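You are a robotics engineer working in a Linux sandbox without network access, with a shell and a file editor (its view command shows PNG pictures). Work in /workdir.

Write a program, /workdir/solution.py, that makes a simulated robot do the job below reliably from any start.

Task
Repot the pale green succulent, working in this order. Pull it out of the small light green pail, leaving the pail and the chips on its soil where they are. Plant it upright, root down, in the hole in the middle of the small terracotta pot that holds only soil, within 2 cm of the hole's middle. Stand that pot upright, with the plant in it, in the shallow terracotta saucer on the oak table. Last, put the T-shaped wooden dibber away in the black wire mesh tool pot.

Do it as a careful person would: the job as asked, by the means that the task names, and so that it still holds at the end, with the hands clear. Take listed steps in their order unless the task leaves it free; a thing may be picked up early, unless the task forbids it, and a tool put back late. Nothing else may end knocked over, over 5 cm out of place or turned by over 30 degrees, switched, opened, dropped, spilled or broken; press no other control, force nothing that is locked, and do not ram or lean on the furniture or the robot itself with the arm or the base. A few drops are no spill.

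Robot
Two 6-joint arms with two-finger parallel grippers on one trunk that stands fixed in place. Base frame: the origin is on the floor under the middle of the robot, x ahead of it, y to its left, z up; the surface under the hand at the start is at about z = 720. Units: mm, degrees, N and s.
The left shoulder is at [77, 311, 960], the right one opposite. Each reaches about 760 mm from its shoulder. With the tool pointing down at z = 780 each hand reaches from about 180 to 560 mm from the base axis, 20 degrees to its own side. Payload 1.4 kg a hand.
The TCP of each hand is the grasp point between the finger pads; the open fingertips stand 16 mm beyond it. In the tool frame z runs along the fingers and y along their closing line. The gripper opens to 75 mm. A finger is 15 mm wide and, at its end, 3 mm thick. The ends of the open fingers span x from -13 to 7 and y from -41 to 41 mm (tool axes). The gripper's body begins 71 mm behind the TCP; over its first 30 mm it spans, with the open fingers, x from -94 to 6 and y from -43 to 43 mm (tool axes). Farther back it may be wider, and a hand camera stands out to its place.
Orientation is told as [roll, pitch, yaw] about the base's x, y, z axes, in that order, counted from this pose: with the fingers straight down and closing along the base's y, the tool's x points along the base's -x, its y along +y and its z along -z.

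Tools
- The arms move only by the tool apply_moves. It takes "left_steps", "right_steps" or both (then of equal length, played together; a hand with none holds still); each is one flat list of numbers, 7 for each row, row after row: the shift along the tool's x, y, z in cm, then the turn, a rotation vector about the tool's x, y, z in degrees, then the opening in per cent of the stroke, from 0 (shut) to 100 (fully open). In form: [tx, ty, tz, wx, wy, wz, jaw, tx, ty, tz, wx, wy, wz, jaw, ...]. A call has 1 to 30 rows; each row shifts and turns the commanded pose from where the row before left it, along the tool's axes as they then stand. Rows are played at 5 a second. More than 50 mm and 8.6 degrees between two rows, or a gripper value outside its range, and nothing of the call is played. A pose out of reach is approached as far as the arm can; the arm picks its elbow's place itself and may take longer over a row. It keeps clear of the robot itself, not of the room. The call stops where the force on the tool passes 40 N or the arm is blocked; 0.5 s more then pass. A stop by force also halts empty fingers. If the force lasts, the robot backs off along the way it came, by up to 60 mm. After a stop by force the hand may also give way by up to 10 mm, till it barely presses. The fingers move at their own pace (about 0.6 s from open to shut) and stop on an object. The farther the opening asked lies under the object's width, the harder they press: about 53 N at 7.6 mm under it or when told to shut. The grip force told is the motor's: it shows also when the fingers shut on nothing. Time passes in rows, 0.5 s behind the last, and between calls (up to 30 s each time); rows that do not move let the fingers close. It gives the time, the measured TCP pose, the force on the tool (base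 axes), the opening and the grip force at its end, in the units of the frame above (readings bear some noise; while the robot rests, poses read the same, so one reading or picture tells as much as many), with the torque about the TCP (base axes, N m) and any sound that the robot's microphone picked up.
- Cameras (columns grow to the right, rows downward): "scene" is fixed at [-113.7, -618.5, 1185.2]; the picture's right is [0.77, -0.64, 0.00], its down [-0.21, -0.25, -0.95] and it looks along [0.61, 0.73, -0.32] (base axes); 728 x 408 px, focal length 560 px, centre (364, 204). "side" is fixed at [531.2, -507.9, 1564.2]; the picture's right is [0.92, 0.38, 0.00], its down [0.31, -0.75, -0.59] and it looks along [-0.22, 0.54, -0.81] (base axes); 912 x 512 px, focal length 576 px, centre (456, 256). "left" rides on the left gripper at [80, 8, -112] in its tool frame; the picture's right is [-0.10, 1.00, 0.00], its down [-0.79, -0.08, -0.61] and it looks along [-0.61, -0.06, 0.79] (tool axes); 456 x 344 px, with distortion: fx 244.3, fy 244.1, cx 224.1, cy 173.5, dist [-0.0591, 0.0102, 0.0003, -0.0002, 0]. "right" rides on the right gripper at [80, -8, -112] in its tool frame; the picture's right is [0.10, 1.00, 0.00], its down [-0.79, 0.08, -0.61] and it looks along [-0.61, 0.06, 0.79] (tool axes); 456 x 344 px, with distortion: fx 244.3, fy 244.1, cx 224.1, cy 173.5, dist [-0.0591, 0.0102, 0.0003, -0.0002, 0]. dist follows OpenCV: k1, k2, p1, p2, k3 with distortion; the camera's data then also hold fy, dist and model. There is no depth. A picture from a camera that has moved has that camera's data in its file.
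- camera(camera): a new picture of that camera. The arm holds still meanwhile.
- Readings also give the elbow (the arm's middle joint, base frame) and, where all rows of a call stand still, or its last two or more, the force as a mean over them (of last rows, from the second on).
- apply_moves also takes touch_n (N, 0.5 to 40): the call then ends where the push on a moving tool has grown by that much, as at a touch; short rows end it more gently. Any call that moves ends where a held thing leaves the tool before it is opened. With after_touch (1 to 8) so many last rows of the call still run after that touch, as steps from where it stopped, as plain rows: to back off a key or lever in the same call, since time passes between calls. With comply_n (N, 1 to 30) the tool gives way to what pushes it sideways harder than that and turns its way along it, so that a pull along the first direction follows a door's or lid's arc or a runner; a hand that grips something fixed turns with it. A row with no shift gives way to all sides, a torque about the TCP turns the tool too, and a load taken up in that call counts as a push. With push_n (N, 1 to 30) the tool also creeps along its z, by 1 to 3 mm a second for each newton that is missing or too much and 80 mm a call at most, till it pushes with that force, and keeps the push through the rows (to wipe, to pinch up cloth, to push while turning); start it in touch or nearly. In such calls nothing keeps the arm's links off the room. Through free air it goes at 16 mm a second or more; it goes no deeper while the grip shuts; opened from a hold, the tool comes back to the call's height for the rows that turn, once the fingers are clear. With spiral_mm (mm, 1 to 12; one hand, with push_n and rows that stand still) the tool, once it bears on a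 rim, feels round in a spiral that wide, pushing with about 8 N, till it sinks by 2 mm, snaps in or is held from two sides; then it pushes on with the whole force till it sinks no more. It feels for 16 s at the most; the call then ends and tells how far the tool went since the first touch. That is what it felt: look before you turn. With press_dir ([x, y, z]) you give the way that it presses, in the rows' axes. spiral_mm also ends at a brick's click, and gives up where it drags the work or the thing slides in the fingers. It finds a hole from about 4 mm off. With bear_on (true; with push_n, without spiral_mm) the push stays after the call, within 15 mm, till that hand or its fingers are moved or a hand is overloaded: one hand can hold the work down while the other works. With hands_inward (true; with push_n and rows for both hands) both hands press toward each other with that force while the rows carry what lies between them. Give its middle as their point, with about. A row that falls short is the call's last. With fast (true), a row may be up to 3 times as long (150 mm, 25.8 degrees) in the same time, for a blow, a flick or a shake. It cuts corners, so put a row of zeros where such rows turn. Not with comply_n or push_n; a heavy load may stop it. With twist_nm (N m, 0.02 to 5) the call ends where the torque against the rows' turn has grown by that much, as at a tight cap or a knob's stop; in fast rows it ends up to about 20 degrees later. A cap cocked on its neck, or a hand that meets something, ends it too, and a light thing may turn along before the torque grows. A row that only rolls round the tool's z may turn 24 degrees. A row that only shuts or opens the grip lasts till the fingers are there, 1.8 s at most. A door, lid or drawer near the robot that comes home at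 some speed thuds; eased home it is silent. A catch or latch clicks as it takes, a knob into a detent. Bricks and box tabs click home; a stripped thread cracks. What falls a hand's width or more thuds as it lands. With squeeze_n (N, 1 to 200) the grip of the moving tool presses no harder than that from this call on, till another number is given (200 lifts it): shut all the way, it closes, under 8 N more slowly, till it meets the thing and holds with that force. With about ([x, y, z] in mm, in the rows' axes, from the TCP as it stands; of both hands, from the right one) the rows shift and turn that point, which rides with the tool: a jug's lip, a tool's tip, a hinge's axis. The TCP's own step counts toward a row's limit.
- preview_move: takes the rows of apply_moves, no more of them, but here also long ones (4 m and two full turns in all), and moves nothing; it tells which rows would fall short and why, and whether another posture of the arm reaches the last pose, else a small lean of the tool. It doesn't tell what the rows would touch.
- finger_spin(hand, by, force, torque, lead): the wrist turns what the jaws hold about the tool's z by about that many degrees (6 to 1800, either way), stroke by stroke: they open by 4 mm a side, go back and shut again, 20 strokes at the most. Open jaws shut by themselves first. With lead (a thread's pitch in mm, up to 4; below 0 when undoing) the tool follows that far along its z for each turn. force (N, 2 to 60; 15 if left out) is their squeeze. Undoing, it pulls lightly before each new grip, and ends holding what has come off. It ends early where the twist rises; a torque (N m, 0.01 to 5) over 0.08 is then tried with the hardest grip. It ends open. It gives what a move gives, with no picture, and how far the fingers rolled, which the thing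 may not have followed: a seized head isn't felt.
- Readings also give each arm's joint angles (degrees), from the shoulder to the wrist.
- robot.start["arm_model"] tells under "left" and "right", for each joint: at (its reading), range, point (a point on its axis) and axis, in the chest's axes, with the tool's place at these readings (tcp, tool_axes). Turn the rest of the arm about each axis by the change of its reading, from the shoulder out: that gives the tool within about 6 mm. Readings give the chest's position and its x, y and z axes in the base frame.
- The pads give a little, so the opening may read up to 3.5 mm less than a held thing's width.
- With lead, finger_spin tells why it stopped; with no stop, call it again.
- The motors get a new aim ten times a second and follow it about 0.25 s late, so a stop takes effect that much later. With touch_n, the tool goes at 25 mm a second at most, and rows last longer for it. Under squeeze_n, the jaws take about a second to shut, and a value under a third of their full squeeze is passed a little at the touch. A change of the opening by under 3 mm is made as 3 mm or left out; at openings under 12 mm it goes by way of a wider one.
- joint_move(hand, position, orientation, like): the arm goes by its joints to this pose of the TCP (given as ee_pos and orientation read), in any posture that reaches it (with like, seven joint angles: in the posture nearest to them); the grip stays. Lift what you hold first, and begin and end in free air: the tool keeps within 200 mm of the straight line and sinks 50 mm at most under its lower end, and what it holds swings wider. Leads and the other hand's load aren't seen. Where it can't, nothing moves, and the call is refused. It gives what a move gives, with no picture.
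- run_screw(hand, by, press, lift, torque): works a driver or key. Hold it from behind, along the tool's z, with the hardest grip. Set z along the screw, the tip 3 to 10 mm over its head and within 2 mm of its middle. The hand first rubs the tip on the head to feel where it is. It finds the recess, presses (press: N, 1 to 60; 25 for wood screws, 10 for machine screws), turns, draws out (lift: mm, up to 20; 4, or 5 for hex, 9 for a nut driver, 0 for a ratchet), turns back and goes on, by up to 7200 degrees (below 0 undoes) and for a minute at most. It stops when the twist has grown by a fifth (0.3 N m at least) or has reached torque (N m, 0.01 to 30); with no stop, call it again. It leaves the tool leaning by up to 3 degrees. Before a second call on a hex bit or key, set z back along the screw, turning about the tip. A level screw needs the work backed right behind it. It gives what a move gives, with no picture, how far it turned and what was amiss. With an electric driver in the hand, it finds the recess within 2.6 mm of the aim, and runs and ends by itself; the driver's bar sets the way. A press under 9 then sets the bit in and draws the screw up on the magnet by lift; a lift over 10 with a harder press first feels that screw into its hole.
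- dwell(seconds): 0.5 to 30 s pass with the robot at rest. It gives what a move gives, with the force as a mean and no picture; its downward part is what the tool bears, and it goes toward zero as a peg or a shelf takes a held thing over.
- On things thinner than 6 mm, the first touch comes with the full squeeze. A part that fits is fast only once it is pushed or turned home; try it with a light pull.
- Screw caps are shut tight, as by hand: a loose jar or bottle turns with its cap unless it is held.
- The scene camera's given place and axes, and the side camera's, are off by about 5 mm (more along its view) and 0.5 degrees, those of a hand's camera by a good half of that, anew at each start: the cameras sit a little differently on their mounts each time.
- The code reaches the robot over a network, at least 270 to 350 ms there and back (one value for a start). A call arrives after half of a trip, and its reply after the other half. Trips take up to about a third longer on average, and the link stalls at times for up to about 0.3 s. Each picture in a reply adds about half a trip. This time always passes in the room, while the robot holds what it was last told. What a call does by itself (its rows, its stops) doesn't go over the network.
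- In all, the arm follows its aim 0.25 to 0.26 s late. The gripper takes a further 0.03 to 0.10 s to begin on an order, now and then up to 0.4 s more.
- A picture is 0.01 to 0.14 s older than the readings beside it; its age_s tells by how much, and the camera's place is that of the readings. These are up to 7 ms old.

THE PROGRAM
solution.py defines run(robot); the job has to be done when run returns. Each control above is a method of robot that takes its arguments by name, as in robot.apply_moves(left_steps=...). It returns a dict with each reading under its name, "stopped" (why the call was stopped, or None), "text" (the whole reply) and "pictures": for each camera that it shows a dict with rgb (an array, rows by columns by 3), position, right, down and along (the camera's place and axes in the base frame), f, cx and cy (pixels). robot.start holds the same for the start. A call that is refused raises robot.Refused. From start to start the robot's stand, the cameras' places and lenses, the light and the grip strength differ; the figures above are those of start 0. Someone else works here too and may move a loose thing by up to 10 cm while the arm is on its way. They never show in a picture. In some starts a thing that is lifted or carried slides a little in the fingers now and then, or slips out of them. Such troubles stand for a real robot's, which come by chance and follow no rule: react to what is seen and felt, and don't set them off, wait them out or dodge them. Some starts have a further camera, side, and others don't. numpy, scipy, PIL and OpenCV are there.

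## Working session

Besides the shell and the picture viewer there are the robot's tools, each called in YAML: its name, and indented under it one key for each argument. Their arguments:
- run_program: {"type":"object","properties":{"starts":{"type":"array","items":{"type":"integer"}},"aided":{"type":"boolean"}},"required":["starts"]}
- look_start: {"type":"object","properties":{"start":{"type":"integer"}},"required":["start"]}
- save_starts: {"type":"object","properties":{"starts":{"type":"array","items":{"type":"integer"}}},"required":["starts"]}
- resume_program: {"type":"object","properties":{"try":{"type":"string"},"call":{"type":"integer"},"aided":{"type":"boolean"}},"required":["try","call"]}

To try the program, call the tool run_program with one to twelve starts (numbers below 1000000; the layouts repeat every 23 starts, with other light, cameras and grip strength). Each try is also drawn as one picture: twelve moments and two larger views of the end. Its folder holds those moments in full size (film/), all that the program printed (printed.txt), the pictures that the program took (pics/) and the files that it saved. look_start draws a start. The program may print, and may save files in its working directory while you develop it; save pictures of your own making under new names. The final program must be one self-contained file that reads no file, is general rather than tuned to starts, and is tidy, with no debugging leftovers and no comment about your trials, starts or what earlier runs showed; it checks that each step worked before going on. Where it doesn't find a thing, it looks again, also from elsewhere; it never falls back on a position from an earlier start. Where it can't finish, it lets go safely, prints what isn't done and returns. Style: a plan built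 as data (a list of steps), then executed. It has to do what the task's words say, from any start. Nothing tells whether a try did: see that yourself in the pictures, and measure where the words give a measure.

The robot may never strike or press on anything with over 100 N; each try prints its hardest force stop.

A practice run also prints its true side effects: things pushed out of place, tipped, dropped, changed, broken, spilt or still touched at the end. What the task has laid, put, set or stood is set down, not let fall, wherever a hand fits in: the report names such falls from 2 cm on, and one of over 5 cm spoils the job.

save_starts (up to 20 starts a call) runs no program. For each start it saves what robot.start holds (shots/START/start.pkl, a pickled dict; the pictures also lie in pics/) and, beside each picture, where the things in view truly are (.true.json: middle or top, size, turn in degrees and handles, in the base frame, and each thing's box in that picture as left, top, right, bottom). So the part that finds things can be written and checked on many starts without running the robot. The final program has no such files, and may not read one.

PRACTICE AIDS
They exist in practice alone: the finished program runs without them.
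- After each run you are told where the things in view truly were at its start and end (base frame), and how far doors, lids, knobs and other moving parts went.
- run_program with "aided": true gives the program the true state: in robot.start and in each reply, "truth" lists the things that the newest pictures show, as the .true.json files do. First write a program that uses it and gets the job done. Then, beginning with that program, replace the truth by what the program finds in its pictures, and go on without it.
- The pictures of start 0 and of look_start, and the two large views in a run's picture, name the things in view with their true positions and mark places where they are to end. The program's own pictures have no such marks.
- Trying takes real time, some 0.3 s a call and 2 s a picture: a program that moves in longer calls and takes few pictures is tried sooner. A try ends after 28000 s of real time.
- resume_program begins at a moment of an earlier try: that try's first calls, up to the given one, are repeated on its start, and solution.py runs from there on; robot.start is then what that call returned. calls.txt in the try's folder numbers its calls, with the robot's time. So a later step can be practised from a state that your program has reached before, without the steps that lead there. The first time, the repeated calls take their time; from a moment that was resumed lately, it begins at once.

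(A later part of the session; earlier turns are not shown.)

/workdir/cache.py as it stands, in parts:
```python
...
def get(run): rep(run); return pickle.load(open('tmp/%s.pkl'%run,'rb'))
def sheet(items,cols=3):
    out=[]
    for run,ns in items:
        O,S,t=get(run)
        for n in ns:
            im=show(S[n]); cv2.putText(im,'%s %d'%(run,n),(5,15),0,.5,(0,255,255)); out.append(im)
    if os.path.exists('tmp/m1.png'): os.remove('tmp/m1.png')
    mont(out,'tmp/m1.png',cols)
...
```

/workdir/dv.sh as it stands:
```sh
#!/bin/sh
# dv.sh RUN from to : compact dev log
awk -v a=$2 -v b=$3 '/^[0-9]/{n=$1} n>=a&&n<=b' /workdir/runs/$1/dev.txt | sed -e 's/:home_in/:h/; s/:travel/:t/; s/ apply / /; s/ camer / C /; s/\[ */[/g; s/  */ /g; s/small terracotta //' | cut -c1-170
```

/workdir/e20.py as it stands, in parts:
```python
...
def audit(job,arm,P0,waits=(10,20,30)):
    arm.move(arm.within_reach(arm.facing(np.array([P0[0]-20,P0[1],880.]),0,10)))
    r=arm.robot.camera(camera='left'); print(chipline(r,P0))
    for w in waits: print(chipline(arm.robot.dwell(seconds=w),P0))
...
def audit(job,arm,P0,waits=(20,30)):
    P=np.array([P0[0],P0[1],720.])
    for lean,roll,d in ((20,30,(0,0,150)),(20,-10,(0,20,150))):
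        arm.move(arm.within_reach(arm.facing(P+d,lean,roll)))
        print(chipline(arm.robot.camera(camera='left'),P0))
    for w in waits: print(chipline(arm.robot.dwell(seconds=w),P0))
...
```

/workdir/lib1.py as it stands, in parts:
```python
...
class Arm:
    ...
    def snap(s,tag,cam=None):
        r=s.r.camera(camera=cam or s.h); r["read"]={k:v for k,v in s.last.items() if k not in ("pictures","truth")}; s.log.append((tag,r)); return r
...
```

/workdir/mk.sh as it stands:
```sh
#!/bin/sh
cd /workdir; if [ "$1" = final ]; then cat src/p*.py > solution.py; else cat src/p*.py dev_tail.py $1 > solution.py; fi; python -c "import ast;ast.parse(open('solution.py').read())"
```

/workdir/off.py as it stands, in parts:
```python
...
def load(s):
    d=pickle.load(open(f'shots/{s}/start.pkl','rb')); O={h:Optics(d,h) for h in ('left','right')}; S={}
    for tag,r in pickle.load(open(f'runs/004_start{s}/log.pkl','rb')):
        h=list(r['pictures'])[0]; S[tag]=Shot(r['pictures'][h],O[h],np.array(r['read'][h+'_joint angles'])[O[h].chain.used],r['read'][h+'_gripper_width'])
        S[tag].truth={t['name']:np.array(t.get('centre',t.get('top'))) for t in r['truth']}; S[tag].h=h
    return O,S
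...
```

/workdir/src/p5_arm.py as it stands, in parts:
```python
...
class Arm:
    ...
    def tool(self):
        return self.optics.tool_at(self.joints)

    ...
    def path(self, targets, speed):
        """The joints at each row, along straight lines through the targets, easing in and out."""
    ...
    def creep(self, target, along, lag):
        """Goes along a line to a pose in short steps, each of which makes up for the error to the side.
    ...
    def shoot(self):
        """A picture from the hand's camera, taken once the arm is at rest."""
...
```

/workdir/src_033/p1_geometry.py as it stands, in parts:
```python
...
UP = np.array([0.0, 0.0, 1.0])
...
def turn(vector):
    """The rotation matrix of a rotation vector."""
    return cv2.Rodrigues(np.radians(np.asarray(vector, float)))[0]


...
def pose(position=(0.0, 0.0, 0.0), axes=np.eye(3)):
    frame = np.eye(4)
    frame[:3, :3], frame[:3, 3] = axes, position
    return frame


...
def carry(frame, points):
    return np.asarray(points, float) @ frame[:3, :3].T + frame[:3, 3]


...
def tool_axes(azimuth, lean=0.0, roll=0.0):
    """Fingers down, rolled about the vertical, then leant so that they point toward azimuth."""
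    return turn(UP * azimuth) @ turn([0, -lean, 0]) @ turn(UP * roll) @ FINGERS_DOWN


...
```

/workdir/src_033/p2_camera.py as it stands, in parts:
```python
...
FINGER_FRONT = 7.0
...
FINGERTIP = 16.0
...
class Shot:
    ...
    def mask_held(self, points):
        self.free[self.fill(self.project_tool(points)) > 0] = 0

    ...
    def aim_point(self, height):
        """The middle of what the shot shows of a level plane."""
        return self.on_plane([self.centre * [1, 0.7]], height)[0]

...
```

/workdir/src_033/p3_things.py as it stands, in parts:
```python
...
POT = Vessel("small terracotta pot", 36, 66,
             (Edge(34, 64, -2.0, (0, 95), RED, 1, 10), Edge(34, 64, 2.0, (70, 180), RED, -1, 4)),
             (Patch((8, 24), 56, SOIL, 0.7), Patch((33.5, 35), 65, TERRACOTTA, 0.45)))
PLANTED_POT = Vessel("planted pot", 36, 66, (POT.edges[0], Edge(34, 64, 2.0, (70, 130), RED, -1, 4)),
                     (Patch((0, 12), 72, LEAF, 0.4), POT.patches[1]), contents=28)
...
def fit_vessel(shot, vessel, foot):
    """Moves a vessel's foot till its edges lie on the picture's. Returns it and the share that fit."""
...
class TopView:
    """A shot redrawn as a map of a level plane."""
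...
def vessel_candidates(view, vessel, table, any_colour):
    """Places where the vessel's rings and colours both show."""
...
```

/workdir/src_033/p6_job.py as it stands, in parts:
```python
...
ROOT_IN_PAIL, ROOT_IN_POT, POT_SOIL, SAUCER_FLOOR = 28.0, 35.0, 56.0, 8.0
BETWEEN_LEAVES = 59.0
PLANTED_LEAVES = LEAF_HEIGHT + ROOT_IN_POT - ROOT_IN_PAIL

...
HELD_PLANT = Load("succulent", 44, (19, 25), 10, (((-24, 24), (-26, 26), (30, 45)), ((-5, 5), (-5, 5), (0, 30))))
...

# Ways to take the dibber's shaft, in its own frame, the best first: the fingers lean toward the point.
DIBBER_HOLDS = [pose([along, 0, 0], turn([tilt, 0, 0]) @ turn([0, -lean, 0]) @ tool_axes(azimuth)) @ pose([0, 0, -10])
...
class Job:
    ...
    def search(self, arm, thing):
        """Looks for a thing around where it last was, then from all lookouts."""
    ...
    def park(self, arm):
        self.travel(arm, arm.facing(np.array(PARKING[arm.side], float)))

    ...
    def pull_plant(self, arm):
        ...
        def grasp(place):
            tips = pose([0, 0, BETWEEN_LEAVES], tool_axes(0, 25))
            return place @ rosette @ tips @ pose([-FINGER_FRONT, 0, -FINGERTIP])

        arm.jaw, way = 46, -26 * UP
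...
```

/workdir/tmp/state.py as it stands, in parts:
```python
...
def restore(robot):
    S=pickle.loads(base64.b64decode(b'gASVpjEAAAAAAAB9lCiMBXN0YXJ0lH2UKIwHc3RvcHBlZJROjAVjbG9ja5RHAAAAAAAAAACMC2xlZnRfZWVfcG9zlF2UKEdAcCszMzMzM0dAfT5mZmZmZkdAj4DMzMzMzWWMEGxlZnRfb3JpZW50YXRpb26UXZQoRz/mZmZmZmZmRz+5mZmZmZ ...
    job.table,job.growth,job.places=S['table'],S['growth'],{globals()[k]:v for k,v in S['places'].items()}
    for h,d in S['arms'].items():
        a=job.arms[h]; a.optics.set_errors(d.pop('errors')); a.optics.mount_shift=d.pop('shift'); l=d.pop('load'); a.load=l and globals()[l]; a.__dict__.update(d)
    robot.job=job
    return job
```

```bash
cd /workdir
grep -h RES runs/02[5-9]_*/dev.txt | sed 's/  */ /g; s/\[ /[/g' | cut -c1-150
```

```text
RES az25-0 l25 err [-1.8 3.4 -3.5] AT [-0.6 2.8 60.8] close [1.2 -0.1 0.8] w 22.0 22.0 dp [-3 -1 14 0 7] pail [-3 0]
RES fail 32.0 8.50839124605127 59.35801939761723 [6.7 1.2 65.2] the left arm was stopped in row 6 (left hand): the held thing left the tool; the comma
RES az39+2 l25 err [1.8 -0.7 -0.6] AT [8.7 -0.9 63.4] close [1.5 1. 0.2] w 14.8 14.8 dp [-1 -3 12 2 -23] pail [0 0]
RES az17-6 l18 err [1. -0.3 0.2] AT [10.8 -1. 63.8] close [0. -0. 0.1] w 14.8 14.8 dp [-2 -2 14 0 -41] pail [0 0]
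RES az -23.00000000000001
RES az25+5 l25 err [-2.3 3.2 -2.5] AT [0. 1.1 61.9] close [0.2 1.3 -0.4] w 22.1 22.1 dp [-4 1 10 0 11] pail [-3 0]
RES az34+5 l18 err [-2.2 2.6 0.8] AT [3.2 2.7 65.8] close [-0.2 -1.1 0.4] w 20.3 20.3 dp [-1 1 13 4 -7] pail [0 0]
RES az27-2 l25 err [-2.1 1.1 -2.6] AT [-2.1 0.8 58.1] close [4.1 -1. 1.1] w 21.9 21.9 dp [-2 -2 13 1 -2] pail [-1 0]
RES az25+1 l18 err [0.7 1. -2.2] AT [-0.3 1.8 58.8] close [3.2 -0.5 0.5] w 22.1 22.1 dp [0 -1 14 1 4] pail [0 1]
RES az28-5 l25 err [-1. 0.8 1.3] AT [3.4 0.9 63.8] close [0. 0.6 -0.4] w 21.9 21.9 dp [0 0 13 0 -4] pail [0 0]
RES az24-2 l18 err [-0.4 -0.2 -0.7] AT [-0.6 -1.1 60.6] close [2.2 1.5 0.5] w 22.1 22.1 dp [0 -2 12 1 1] pail [0 0]
RES az25-7 l25 err [-1.7 1.5 -0.2] AT [-2.1 0.8 63.7] close [0.7 0.4 0.1] w 22.6 22.6 dp [1 -1 13 6 12] pail [0 0]
RES az39+8 l18 err [-0.4 2.4 -1.4] AT [3.3 2.5 59.4] close [2.2 -0.3 0. ] w 21.8 21.8 dp [0 -1 11 1 8] pail [0 0]
RES az25-7 l25 err [-2.5 2.6 -2.3] AT [1.9 2.2 62.7] close [0.5 -0.3 0.1] w 21.8 20.2 dp [-1 0 13 3 -11] pail [-2 -1]
RES az15+6 l18 err [1.8 -0.9 0.5] AT [4.8 -1.3 63.7] close [0.6 1.2 -0.2] w 20.5 20.5 dp [1 -2 14 3 -10] pail [1 -1]
RES az13+3 l25 err [0.9 -0.6 0.4] AT [2.6 -1.1 62. ] close [1.5 0.9 0.4] w 21.8 21.8 dp [0 -2 14 2 0] pail [0 0]
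RES az14+3 l18 err [1.5 -0. 4.1] AT [9.7 -0.9 68.5] close [0.8 -0.2 0.3] w 0.0 0.0 dp [0 -2 0 0 -25] pail [0 0]
RES az3-1 l25 err [1.2 -0.5 -0.7] AT [0.4 -0.7 62.4] close [2.6 0.8 0.6] w 22.1 22.1 dp [-1 0 13 2 0] pail [0 0]
RES az3-4 l18 err [1.9 -0.5 1.3] AT [9.8 -1. 66.2] close [1.1 -0.4 3.3] w 0.0 0.0 dp [-1 -1 -1 0 -31] pail [0 0]
RES az -26.000000000000025
RES az26+6 l25 err [-1.1 1.7 -1.8] AT [3.6 1.5 57.3] close [2.5 0.1 1.1] w 22.0 22.0 dp [-2 0 13 0 9] pail [-2 1]
RES az33+1 l18 err [-1.3 0.5 -1.6] AT [2.1 0.7 61.3] close [0.5 -0.2 0.3] w 22.0 19.7 dp [-2 1 11 5 0] pail [-2 0]
RES fail 34.00000000000001 2.695736259873023 63.82987242381776 [1.8 1.7 61.3] the left arm was stopped in row 6 (left hand): the held thing left the t
RES az 85.0
```

```bash
cd /workdir && cat > t44.py <<'E'
# what the grip does to plant and pail
import pickle,sys,glob,re,numpy as np,os
for run in sorted(os.path.basename(d) for a in sys.argv[1:] for d in glob.glob('runs/%s*'%a)):
    LOG,st=pickle.load(open(f'runs/{run}/log.pkl','rb')); T={}; snap=[]; pop=''
    L=open(f'runs/{run}/dev.txt').read().split('\n'); pos={int(l.split()[0]):np.array(re.search(r't\d+ \[(.*?)\]',l)[1].split(),float) for l in L if re.search(r't\d+ \[',l)}
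    g=None
    for n,tag,name,k,r in LOG:
        for t in r.get('truth') or []:
            if t['name'] in('green pail','pale green succulent'): T[t['name'][:5]]=np.array([*t['centre'],t['yaw'],t['tilt']])
        if tag.startswith('pull') and r.get('heard')=='pop': pop=tag[11:]
        if tag=='pull_plant:home_in:shoot' and not snap: snap.append(dict(T))
        if tag=='pull_plant:grip' and g is None: g=n; snap.append(dict(T)); w=r['left_gripper_width']
        if tag.startswith('pull') and tag.endswith('shift'): snap.append(dict(T)); break
    if len(snap)<3: continue
    c,s=np.cos(np.radians(25)),np.sin(np.radians(25)); R=np.array([[c,s,0],[-s,c,0],[0,0,1]])
    f=lambda v:' '.join('%4.1f'%x for x in v); d=lambda i,k:(snap[i][k]-snap[0][k])
    print('%-11s w%.1f hand %s | pail %s yaw %3d | plant yaw %3d tilt %2d | pop@%s'%(run,w,f(R@(pos[g]-pos[g-1])),f((R@d(2,'green')[:3])[:2]),d(2,'green')[3],d(2,'pale ')[3],d(2,'pale ')[4],pop))
E
python t44.py 032 033 036 037 038 039
```

```text
032_start0  w46.0 hand  0.1  0.9 -0.1 | pail -0.8 -1.8 yaw  -2 | plant yaw   5 tilt  1 | pop@shift
032_start12 w45.8 hand -0.2  0.4  0.0 | pail -1.3 -0.5 yaw   6 | plant yaw   5 tilt  1 | pop@grip
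032_start13 w45.9 hand  0.9  0.5  0.3 | pail -0.8 -1.8 yaw  -1 | plant yaw   5 tilt  1 | pop@shift
032_start14 w46.1 hand  0.2  0.4 -0.3 | pail -3.1  0.4 yaw   2 | plant yaw   1 tilt  1 | pop@shift
032_start3  w45.8 hand -0.1  0.5 -0.5 | pail -2.2 -0.1 yaw  -1 | plant yaw   2 tilt  0 | pop@shift
032_start6  w45.6 hand  0.2 -0.4  0.4 | pail -1.8  0.8 yaw   8 | plant yaw   6 tilt  0 | pop@shift
032_start7  w46.1 hand  0.6  0.2  0.3 | pail -1.3 -0.5 yaw   1 | plant yaw   1 tilt  1 | pop@shift
032_start9  w45.6 hand -0.5  1.1 -1.0 | pail -1.8  0.8 yaw   3 | plant yaw  16 tilt  4 | pop@shift
033_start0  w22.0 hand  2.3 -0.5  0.7 | pail -2.2 -0.1 yaw   1 | plant yaw   1 tilt  0 | pop@shift
033_start12 w22.0 hand  1.6  1.0  0.6 | pail -2.2 -0.1 yaw   5 | plant yaw   4 tilt  1 | pop@shift
033_start13 w22.0 hand  1.5  0.5  1.0 | pail -1.3 -0.5 yaw   1 | plant yaw  -1 tilt  1 | pop@shift
033_start14 w21.9 hand  2.0 -1.1  0.9 | pail -2.2 -0.1 yaw   2 | plant yaw   2 tilt  2 | pop@shift
033_start15 w22.1 hand  2.3  0.5  0.8 | pail -1.3 -0.5 yaw   2 | plant yaw   3 tilt  0 | pop@shift
033_start16 w21.9 hand  1.6  1.3  0.9 | pail -1.8  0.8 yaw   5 | plant yaw   3 tilt  0 | pop@shift
033_start17 w21.9 hand  2.6 -0.6  1.8 | pail -2.7  1.3 yaw   2 | plant yaw   1 tilt  1 | pop@grip
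033_start3  w22.3 hand  1.6  0.2  0.4 | pail -2.7  1.3 yaw   1 | plant yaw   9 tilt  1 | pop@grip
033_start6  w21.8 hand  1.2  0.2  0.5 | pail -2.2 -0.1 yaw  -1 | plant yaw   2 tilt  1 | pop@shift
033_start9  w22.0 hand  0.3  0.1  0.7 | pail -2.2 -0.1 yaw   1 | plant yaw  10 tilt  1 | pop@shift
036_start3  w22.6 hand  3.7  0.9  1.0 | pail -1.8  0.8 yaw   4 | plant yaw   4 tilt  1 | pop@shift
037_start3  w22.0 hand  3.5 -0.1  0.7 | pail -1.3 -0.5 yaw   1 | plant yaw   2 tilt  0 | pop@grip
038_start3  w22.0 hand  2.0  0.8  0.3 | pail -2.7  1.3 yaw   7 | plant yaw   6 tilt  0 | pop@shift
039_start3  w22.0 hand  1.6 -0.3  0.3 | pail -2.7  1.3 yaw  10 | plant yaw   8 tilt  1 | pop@shift
```

```bash
cd /workdir && python - <<'E'
p='src/p6_job.py'; s=open(p).read()
s=s.replace('''            tips = pose([0, 0, BETWEEN_LEAVES], tool_axes(0, 25))
            return place @ rosette @ tips @ pose([-FINGER_FRONT, 0, -FINGERTIP])
''','''            return place @ rosette @ BETWEEN_LEAVES
''')
s=s.replace('BETWEEN_LEAVES = 59.0\n','')
s=s.replace('''# Ways to take the dibber's''','''# The way to take the succulent, in its own frame: the fingertips close into two notches between the leaves.
BETWEEN_LEAVES = pose([3, 0.3, 59], tool_axes(-3, 25)) @ pose([-FINGER_FRONT, 0, -FINGERTIP])

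# Ways to take the dibber's''')
open(p,'w').write(s)
E
cat >> e20.py <<'E'
def _run(robot):
    global BETWEEN_LEAVES
    BETWEEN_LEAVES = pose([FWD, 0.3, 59], tool_axes(-3, 25)) @ pose([-FINGER_FRONT, 0, -FINGERTIP])
    job=restore(robot); arm=job.arms['left']; P0=[550,200,752]
    job.pull_plant(arm)
    audit(job,arm,P0,(30,))
    job.park(arm); arm.shoot()
FWD=7
E
./mk.sh "tmp/state.py e20.py"
```

```text
(no output)
```

resume_program:
  try: "033_start3"
  call: 27
  aided: true

```text
start 3: the program ran to its end; ended at 122 s after 21 calls; force stops 0; side effects: pale echeveria is still touched; picture: runs/040_start3/film.png
truly, at the start (base frame, mm): green pail middle [550.0, 200.0, 752.0], turned -90.0 degrees; pale green succulent middle [547.0, 200.0, 773.0], turned -90.0 degrees; planting hole in the small terracotta pot top [400.0, 0.0, 749.0], turned -90.0 degrees; small terracotta pot middle [400.0, 0.0, 753.0], turned -90.0 degrees; plant saucer middle [340.0, -160.0, 734.0], turned -90.0 degrees; wooden dibber middle [480.0, -127.0, 726.0], turned -90.0 degrees; wire mesh tool pot middle [570.0, -200.0, 769.0], turned -90.0 degrees; white planted pot middle [527.0, 108.0, 784.0], turned -90.0 degrees
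truly, at the end (base frame, mm): green pail middle [550.0, 201.0, 752.0], turned -90.0 degrees; pale green succulent middle [269.0, 322.0, 971.0], turned -101.0 degrees; planting hole in the small terracotta pot top [400.0, 0.0, 749.0], turned -90.0 degrees; small terracotta pot middle [400.0, 0.0, 753.0], turned -90.0 degrees; plant saucer middle [340.0, -160.0, 734.0], turned -90.0 degrees; wooden dibber middle [480.0, -127.0, 726.0], turned -90.0 degrees; wire mesh tool pot middle [570.0, -200.0, 769.0], turned -90.0 degrees; leaf brush middle [495.0, -360.0, 725.0], turned -87.0 degrees; coir tuft middle [564.0, 224.0, 771.0], turned 173.0 degrees; bare-root green succulent middle [547.0, -399.0, 727.0], turned -85.0 degrees; white planted pot middle [527.0, 108.0, 784.0], turned -90.0 degrees; red-edged succulent middle [636.0, 203.0, 809.0], turned -90.0 degrees
pail[0 1 0]/0 11.4:-1/0 6.3:-1/0 12.10:0/0 9.5:-1/0 14.3:3/10 19.4:4/0 11.5:7/0
pail[0 1 0]/0 11.4:-1/0 11.5:7/0 12.10:0/0 6.3:-1/0 10.3:2/0 14.3:3/10
pail[0 1 0]/0 11.4:-1/0 11.5:7/0 12.10:0/0 6.3:0/0 10.3:3/0 14.3:1/2
```

```bash
cd /workdir && python t44.py 040; ./dv.sh $(ls runs | tail -1) 4 17 | cut -c1-110 | tail -8
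```

```text
040_start3  w22.0 hand  0.3 -0.6  0.0 | pail  0.4  0.9 yaw   0 | plant yaw   1 tilt  1 | pop@shift
10 pull_plant:_g l t70 [539.9 203.3 797.6] w45.8 f[-5 2 0]
11 pull_plant:relax l t72 [539.8 203.3 797.6] w45.8 f[-2 0 0]
12 pull_plant:grip l t75 [540.3 202.9 797.6] w22.0 f[1 -1 0]
13 pull_plant:grip l t76 [540.3 202.9 797.7] w22.0 f[1 -1 1]
14 pull_plant:shift l t80 [540.8 202.8 836. ] w22.0 f[2 1 -1] SOUND heard: pop
15 move l t82 [549.5 202.1 865.9] w22.0 f[-6 1 -1]
16 C l pail(550,201,752,0,-90.0) plant(551,194,842,13,-94.0)
17 move l t86 [551.2 220.5 870.3] w22.0 f[6 -1 0]
```

```bash
cd /workdir && grep glide runs/040_start3/dev.txt; echo "FWD=10" >> e20.py; ./mk.sh "tmp/state.py e20.py"
```

```text
   glide to [541.2 201.8 796.6]
```

resume_program:
  try: "033_start3"
  call: 27
  aided: true

```text
start 3: the program crashed; ended at 107 s after 34 calls; force stops 0; side effects: frilled pot is still touched; picture: runs/041_start3/film.png
truly, at the start (base frame, mm): green pail middle [550.0, 200.0, 752.0], turned -90.0 degrees; pale green succulent middle [547.0, 200.0, 773.0], turned -90.0 degrees; planting hole in the small terracotta pot top [400.0, 0.0, 749.0], turned -90.0 degrees; small terracotta pot middle [400.0, 0.0, 753.0], turned -90.0 degrees; plant saucer middle [340.0, -160.0, 734.0], turned -90.0 degrees; wooden dibber middle [480.0, -127.0, 726.0], turned -90.0 degrees; wire mesh tool pot middle [570.0, -200.0, 769.0], turned -90.0 degrees; white planted pot middle [527.0, 108.0, 784.0], turned -90.0 degrees
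truly, at the end (base frame, mm): green pail middle [550.0, 200.0, 752.0], turned -90.0 degrees; pale green succulent middle [547.0, 200.0, 773.0], turned -90.0 degrees; planting hole in the small terracotta pot top [400.0, 0.0, 749.0], turned -90.0 degrees; small terracotta pot middle [400.0, 0.0, 753.0], turned -90.0 degrees; plant saucer middle [340.0, -160.0, 734.0], turned -90.0 degrees; wooden dibber middle [480.0, -127.0, 726.0], turned -90.0 degrees; wire mesh tool pot middle [570.0, -200.0, 769.0], turned -90.0 degrees; coir tuft middle [565.0, 224.0, 771.0], turned 173.0 degrees; bark chip middle [553.0, 229.0, 771.0], turned -143.0 degrees; bark chip middle [523.0, 199.0, 771.0], turned -101.0 degrees; bark chip middle [530.0, 223.0, 771.0], turned -106.0 degrees; bark chip middle [576.0, 186.0, 771.0], turned -121.0 degrees; withered leaf middle [533.0, 174.0, 771.0], turned 155.0 degrees; bark chip middle [563.0, 172.0, 771.0], turned -125.0 degrees; red-edged succulent middle [636.0, 203.0, 809.0], turned -90.0 degrees; pebble middle [635.0, 249.0, 800.0], turned -168.0 degrees
Traceback (most recent call last):
  File "solution.py", line 1332, in run
    try: _run(robot)
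         ~~~~^^^^^^^
  File "solution.py", line 1393, in _run
    job.pull_plant(arm)
    ~~~~~~~~~~~~~~^^^^^
  File "solution.py", line 1074, in pull_plant
    arm.glide(grasp(pail), way, 2.4)
    ~~~~~~~~~^^^^^^^^^^^^^^^^^^^^^^^
  File "solution.py", line 1321, in _g
    say('   glide to',target[:3,3]); _gl(self,target,way,tol)
                                     ~~~^^^^^^^^^^^^^^^^^^^^^
  File "solution.py", line 868, in glide
    raise Trouble(f"the {self.side} hand doesn't get to its place")
<run_path>.Trouble: the left hand doesn't get to its place
```

```bash
cd /workdir && python t44.py 041; ./dv.sh $(ls runs | tail -1) 4 17 | cut -c1-110 | tail -14
```

```text
 glide to [546.2 203.1 795. ]
5 pull_plant:_g l t62 [546. 202.5 818.2] w45.8 f[6 -1 -1]
6 pull_plant:_g l t64 [546.1 202.6 813.1] w45.8 f[1 1 2]
7 pull_plant:_g l t65 [545.4 202.3 808.8] w45.8 f[-1 0 0]
8 pull_plant:_g l t67 [545.7 202.1 807.2] w45.8 f[0 0 2]
9 pull_plant:_g l t68 [545.5 202.3 805.9] w45.8 f[4 0 4]
10 pull_plant:_g l t70 [543.6 202.8 800.6] w45.8 f[-4 2 2]
11 pull_plant:_g l t71 [543.7 203.5 800.5] w45.8 f[-6 2 5]
12 pull_plant:_g l t73 [543.6 203. 800.4] w45.8 f[-7 1 4]
13 pull_plant:_g l t74 [544.1 203.5 800.4] w45.8 f[-9 2 6]
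14 pull_plant:_g l t76 [544.1 203.1 800.4] w45.8 f[-13 3 7]
15 pull_plant:_g l t77 [544.5 204. 800.4] w45.5 f[-10 2 9]
16 pull_plant:_g l t79 [546.4 202.5 817.9] w45.8 f[0 1 -2]
17 pull_plant:_g l t81 [544.5 206. 810.2] w45.8 f[1 0 1]
```

```bash
cd /workdir && python - <<'E'
import pickle
LOG,st=pickle.load(open('runs/033_start3/log.pkl','rb')); seen={}
for n,tag,name,k,r in LOG[:45]:
    for t in r.get('truth') or []:
        c=t.get('centre')
        if c and abs(c[0]-560)<130 and abs(c[1]-200)<140 and max(t['size'])>30: seen[t['name'],tuple(c)]=(t['size'],t['yaw'])
for k,v in seen.items(): print(k,v)
E
ls runs/041_start3/film; ls runs/041_start3/pics
```

```text
('green pail', (550.0, 200.0, 752.0)) ([76.0, 76.0, 64.0], -90.0)
('pale green succulent', (547.0, 200.0, 773.0)) ([50.0, 50.0, 49.0], -90.0)
('white planted pot', (527.0, 108.0, 784.0)) ([115.0, 121.0, 128.0], -90.0)
('red-edged succulent', (636.0, 203.0, 809.0)) ([85.0, 80.0, 70.0], -90.0)
('frilled terracotta pot', (641.0, 202.0, 767.0)) ([135.0, 133.0, 94.0], -90.0)
('green pail', (548.0, 199.0, 752.0)) ([76.0, 76.0, 64.0], -89.0)
('pale green succulent', (543.0, 198.0, 773.0)) ([50.0, 50.0, 49.0], -81.0)
('green pail', (547.0, 200.0, 752.0)) ([76.0, 76.0, 64.0], -89.0)
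('pale green succulent', (542.0, 199.0, 810.0)) ([50.0, 50.0, 49.0], -81.0)
00_50s.png
01_56s.png
02_62s.png
03_68s.png
04_74s.png
05_79s.png
06_79s.png
07_85s.png
08_91s.png
09_96s.png
10_102s.png
11_107s.png
037_left.json
037_left.png
040_left.json
040_left.png
042_left.json
042_left.png
```

View /workdir/runs/041_start3/film.png

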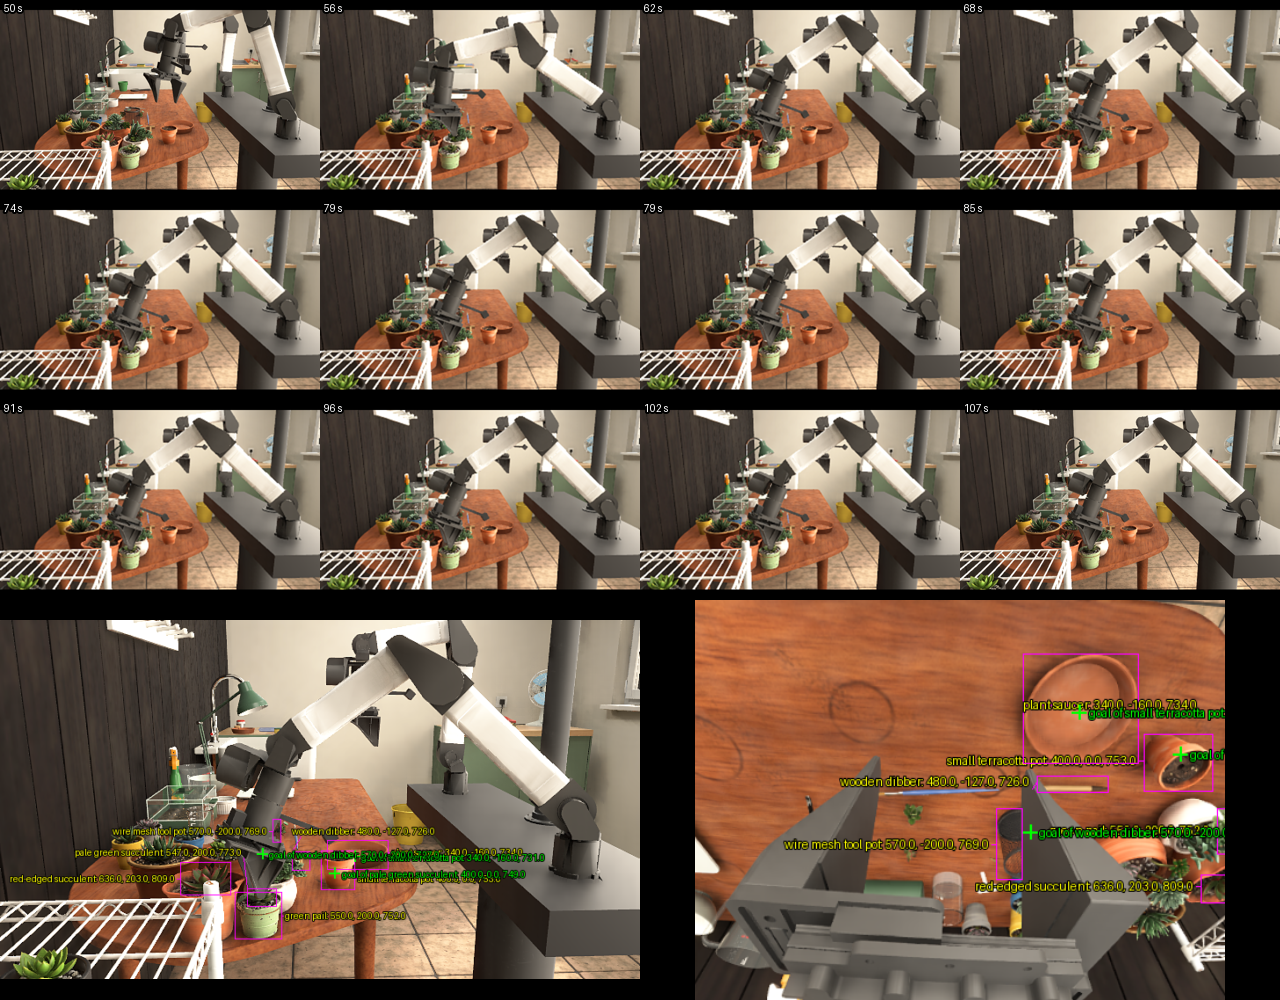

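```bash
cd /workdir
./dv.sh 033_start15 100 150 | grep -v "_g l" | cut -c1-120 | head -70; ./dv.sh 033_start0 84 104 | cut -c1-150
```

```text
100 plant:h:shoot C l plant(347,2,832,23,-168.0)
 spot pot [345.6 -1.3 721.2]
101 plant:h:t:move l t198 [351. -0. 844.2] w20.7 f[-1 0 2]
102 plant:h:shoot C l plant(347,2,821,23,-169.0)
 spot pot [345.4 0. 721.2]
 root (array([-11.6, 0.9, 5.6]), array([-0.1, 17.4, 0.1]))
 glide to [351.1 1.6 828.3]
 TROUBLE the left hand doesn't get to its place
115 back_off:shift l t222 [350.9 1.9 876.6] w20.7 f[-2 3 -2]
116 plant:h:t:move l t224 [348.2 2. 853.1] w20.7 f[0 0 2]
117 plant:h:shoot C l plant(350,-1,829,7,-172.0)
 spot pot None
118 plant:h:search:t:move l t229 [310.2 35.9 931.6] w20.7 f[-3 3 -2]
119 plant:h:search:shoot C l plant(301,41,911,41,-163.0)
 spot pot [345.8 1.3 721.2]
120 plant:h:t:move l t233 [350.2 4.6 853.4] w20.6 f[-1 -1 2]
121 plant:h:shoot C l plant(351,-1,828,8,-172.0)
 spot pot None
122 plant:h:search:t:move l t238 [310.8 36.5 931.2] w20.6 f[-2 3 -1]
123 plant:h:search:shoot C l plant(301,41,910,39,-162.0)
 spot pot [345.6 1.3 721.2]
124 plant:h:t:move l t243 [348. 1.8 853.6] w20.6 f[1 0 1]
125 plant:h:shoot C l plant(348,-4,829,9,-173.0)
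 spot pot None
126 plant:h:search:t:move l t247 [311.7 38. 931.7] w20.6 f[-2 1 -1]
127 plant:h:search:shoot C l plant(301,42,911,39,-162.0)
 spot pot [346.4 2.2 721.2]
 TROUBLE the pot can't be made out from close by
128 plant:h:t:move l t252 [349.2 1.5 853. ] w20.6 f[2 -2 1]
129 plant:h:shoot C l plant(350,-4,828,9,-172.0)
 spot pot None
130 plant:h:search:t:move l t256 [312.8 38.7 930.9] w20.2 f[-6 6 -2]
131 plant:h:search:shoot C l plant(301,41,909,37,-160.0)
 spot pot [347. 2.6 721.2]
132 plant:h:t:move l t261 [347.6 3.3 853.6] w20.2 f[2 -2 1]
133 plant:h:shoot C l plant(347,-3,827,14,-172.0)
 spot pot None
134 plant:h:search:t:move l t266 [313.4 39.6 930.2] w20.2 f[-2 3 -2]
135 plant:h:search:shoot C l plant(301,42,908,37,-160.0)
 spot pot [347. 2.7 721.2]
136 plant:h:t:move l t270 [349.2 2.4 852.5] w20.2 f[1 -1 1]
137 plant:h:shoot C l plant(349,-5,827,14,-172.0)
 spot pot None
138 plant:h:search:t:move l t275 [313.6 39.4 931.9] w20.2 f[-4 3 -1]
139 plant:h:search:shoot C l plant(301,41,909,39,-156.0)
 spot pot [346.4 2.1 721.2]
 TROUBLE the pot can't be made out from close by
140 plant:h:t:move l t279 [348.8 3.5 852.7] w20.2 f[0 0 2]
141 plant:h:shoot C l plant(348,-4,827,19,-171.0)
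 spot pot None
142 plant:h:search:t:move l t284 [312.5 40.1 930.7] w20.2 f[-3 3 -1]
143 plant:h:search:shoot C l plant(300,42,908,39,-157.0)
 spot pot [346.7 2. 721.2]
144 plant:h:t:move l t288 [348.6 1.6 854.3] w20.2 f[2 -2 1]
145 plant:h:shoot C l plant(348,-5,828,19,-171.0)
 spot pot None
146 plant:h:search:t:move l t293 [312.6 39.9 931.3] w20.2 f[-3 2 -1]
147 plant:h:search:shoot C l plant(300,42,909,39,-157.0)
 spot pot [346.6 2. 721.2]
148 plant:h:t:move l t298 [348.1 2.5 851.7] w19.9 f[0 1 2]
149 plant:h:shoot C l plant(347,-5,825,22,-170.0)
 spot pot None
150 plant:h:search:t:move l t302 [311.8 38.6 932.1] w19.9 f[-3 4 -1]
84 take_pot:relax r t187 [397.1 0.8 782.1] w74.9 f[-1 1 1]
85 take_pot:grip r t190 [397.3 0.2 782.1] w70.3 f[-2 -2 -1]
86 take_pot:grip r t191 [397.3 0.2 782.1] w70.3 f[-3 -3 0]
87 take_pot:move r t193 [390.5 -3.6 820.8] w70.3 f[1 0 -6]
88 stand_pot:h:t:move r t196 [345.5 -123.3 827.5] w0.0 f[-1 1 0] STOP stopped in row 8 (right hand): the held thing left the tool; the commanded pose 
89 stand_pot:h:t:move joint r t197 [345.4 -123.1 827.5] w0.0 f[0 0 -1]
 TROUBLE the pot has slipped out of the fingers
90 back_off:shift r t200 [338.5 -126. 861.8] w0.0 f[1 0 -2]
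91 stands_in_saucer:t:move r t202 [306.7 -174.7 912.3] w74.9 f[2 2 0]
92 stands_in_saucer:shoot C r plant(362,-56,781,0,-131.0) pot(360,-53,753,0,-85.0)
 spot saucer [336. -160. 720.7]
 spot planted pot None
93 stands_in_saucer:t:move r t204 [303.5 -177.1 941.6] w74.9 f[-1 0 -2]
94 stands_in_saucer:shoot C r
 spot saucer [335.9 -159.8 720.7]
 spot planted pot [353.2 -56.8 728.7]
95 stands_in_saucer:t:move r t208 [311.4 -171.5 879.9] w74.9 f[0 0 2]
96 stands_in_saucer:shoot C r
 spot saucer [335.6 -159.5 720.7]
 spot planted pot [351.2 -58. 728.7]
 choose 0 room 88
97 take_pot:h:t:move r t212 [322.9 -82.2 833.7] w74.9 f[1 1 2]
98 take_pot:h:shoot C r
 spot planted pot [356.9 -50.3 720.7]
99 take_pot:h:t:move r t216 [328.8 -75. 779.7] w74.9 f[0 0 3]
100 take_pot:h:shoot C r
 spot planted pot None
101 take_pot:h:search:t:move r t221 [319.5 -81.9 931.4] w74.9 f[-1 0 -2]
102 take_pot:h:search:shoot C r
 spot planted pot [357. -50.2 720.7]
103 take_pot:h:t:move r t226 [327.5 -74.6 780.2] w74.9 f[-1 -1 1]
104 take_pot:h:shoot C r
 spot planted pot [360.7 -51.1 720.7]
 glide to [358.4 -53. 780.7]
```

```bash
cd /workdir && cat > v22.py <<'E'
from cache import *
sheet([('033_start15',(41,61,117,125)),('033_start0',(100,104))],3)
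for run,n,v in (('033_start15',117,POT),('033_start15',125,POT),('033_start0',100,PLANTED_POT),('033_start0',104,PLANTED_POT)):
    O,S,t=get(run); x=S[n]; e=pose([345.6,0,721.2]) if v is POT else pose([356.9,-50.3,720.7]); t=e[2,3]
    if v is POT:
        lp=pose([-3,0,13])@pose(axes=x.tool[:3,:3].T@turn(UP*-49))@pose([0,0,-32])
        for box in HELD_PLANT.boxes: x.mask_held(carry(lp,list(itertools.product(*box))))
    view=TopView(x,x.aim_point(t),1.1*(x.eye[2]-t),2.5)
    print(n,'aim',x.aim_point(t),'span',1.1*(x.eye[2]-t),'cands',vessel_candidates(view,v,t,np.linalg.norm(view.xy-e[:2,3],axis=-1)<12),'direct',fit_vessel(x,v,e[:3,3]))
E
python v22.py
```

```text
117 aim [557.7 -231.4 721.2] span 174.4874383557958 cands [] direct (array([344.1,  -1.2, 721.5]), np.float64(0.7682926829268293))
125 aim [555.0 -230.8 721.2] span 175.9855967425713 cands [] direct (array([345.7,   0.4, 721.4]), np.float64(0.7804878048780488))
100 aim [339.9 -64.1 720.7] span 159.81674166231707 cands [array([355.1, -48.9, 720.7])] direct (array([354.0, -54.2, 724.2]), np.float64(0.5254237288135594))
104 aim [339.1 -63.7 720.7] span 159.80318576422422 cands [array([356.8, -53.5, 720.7])] direct (array([356.6, -52.9, 722.1]), np.float64(0.6724137931034483))
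```

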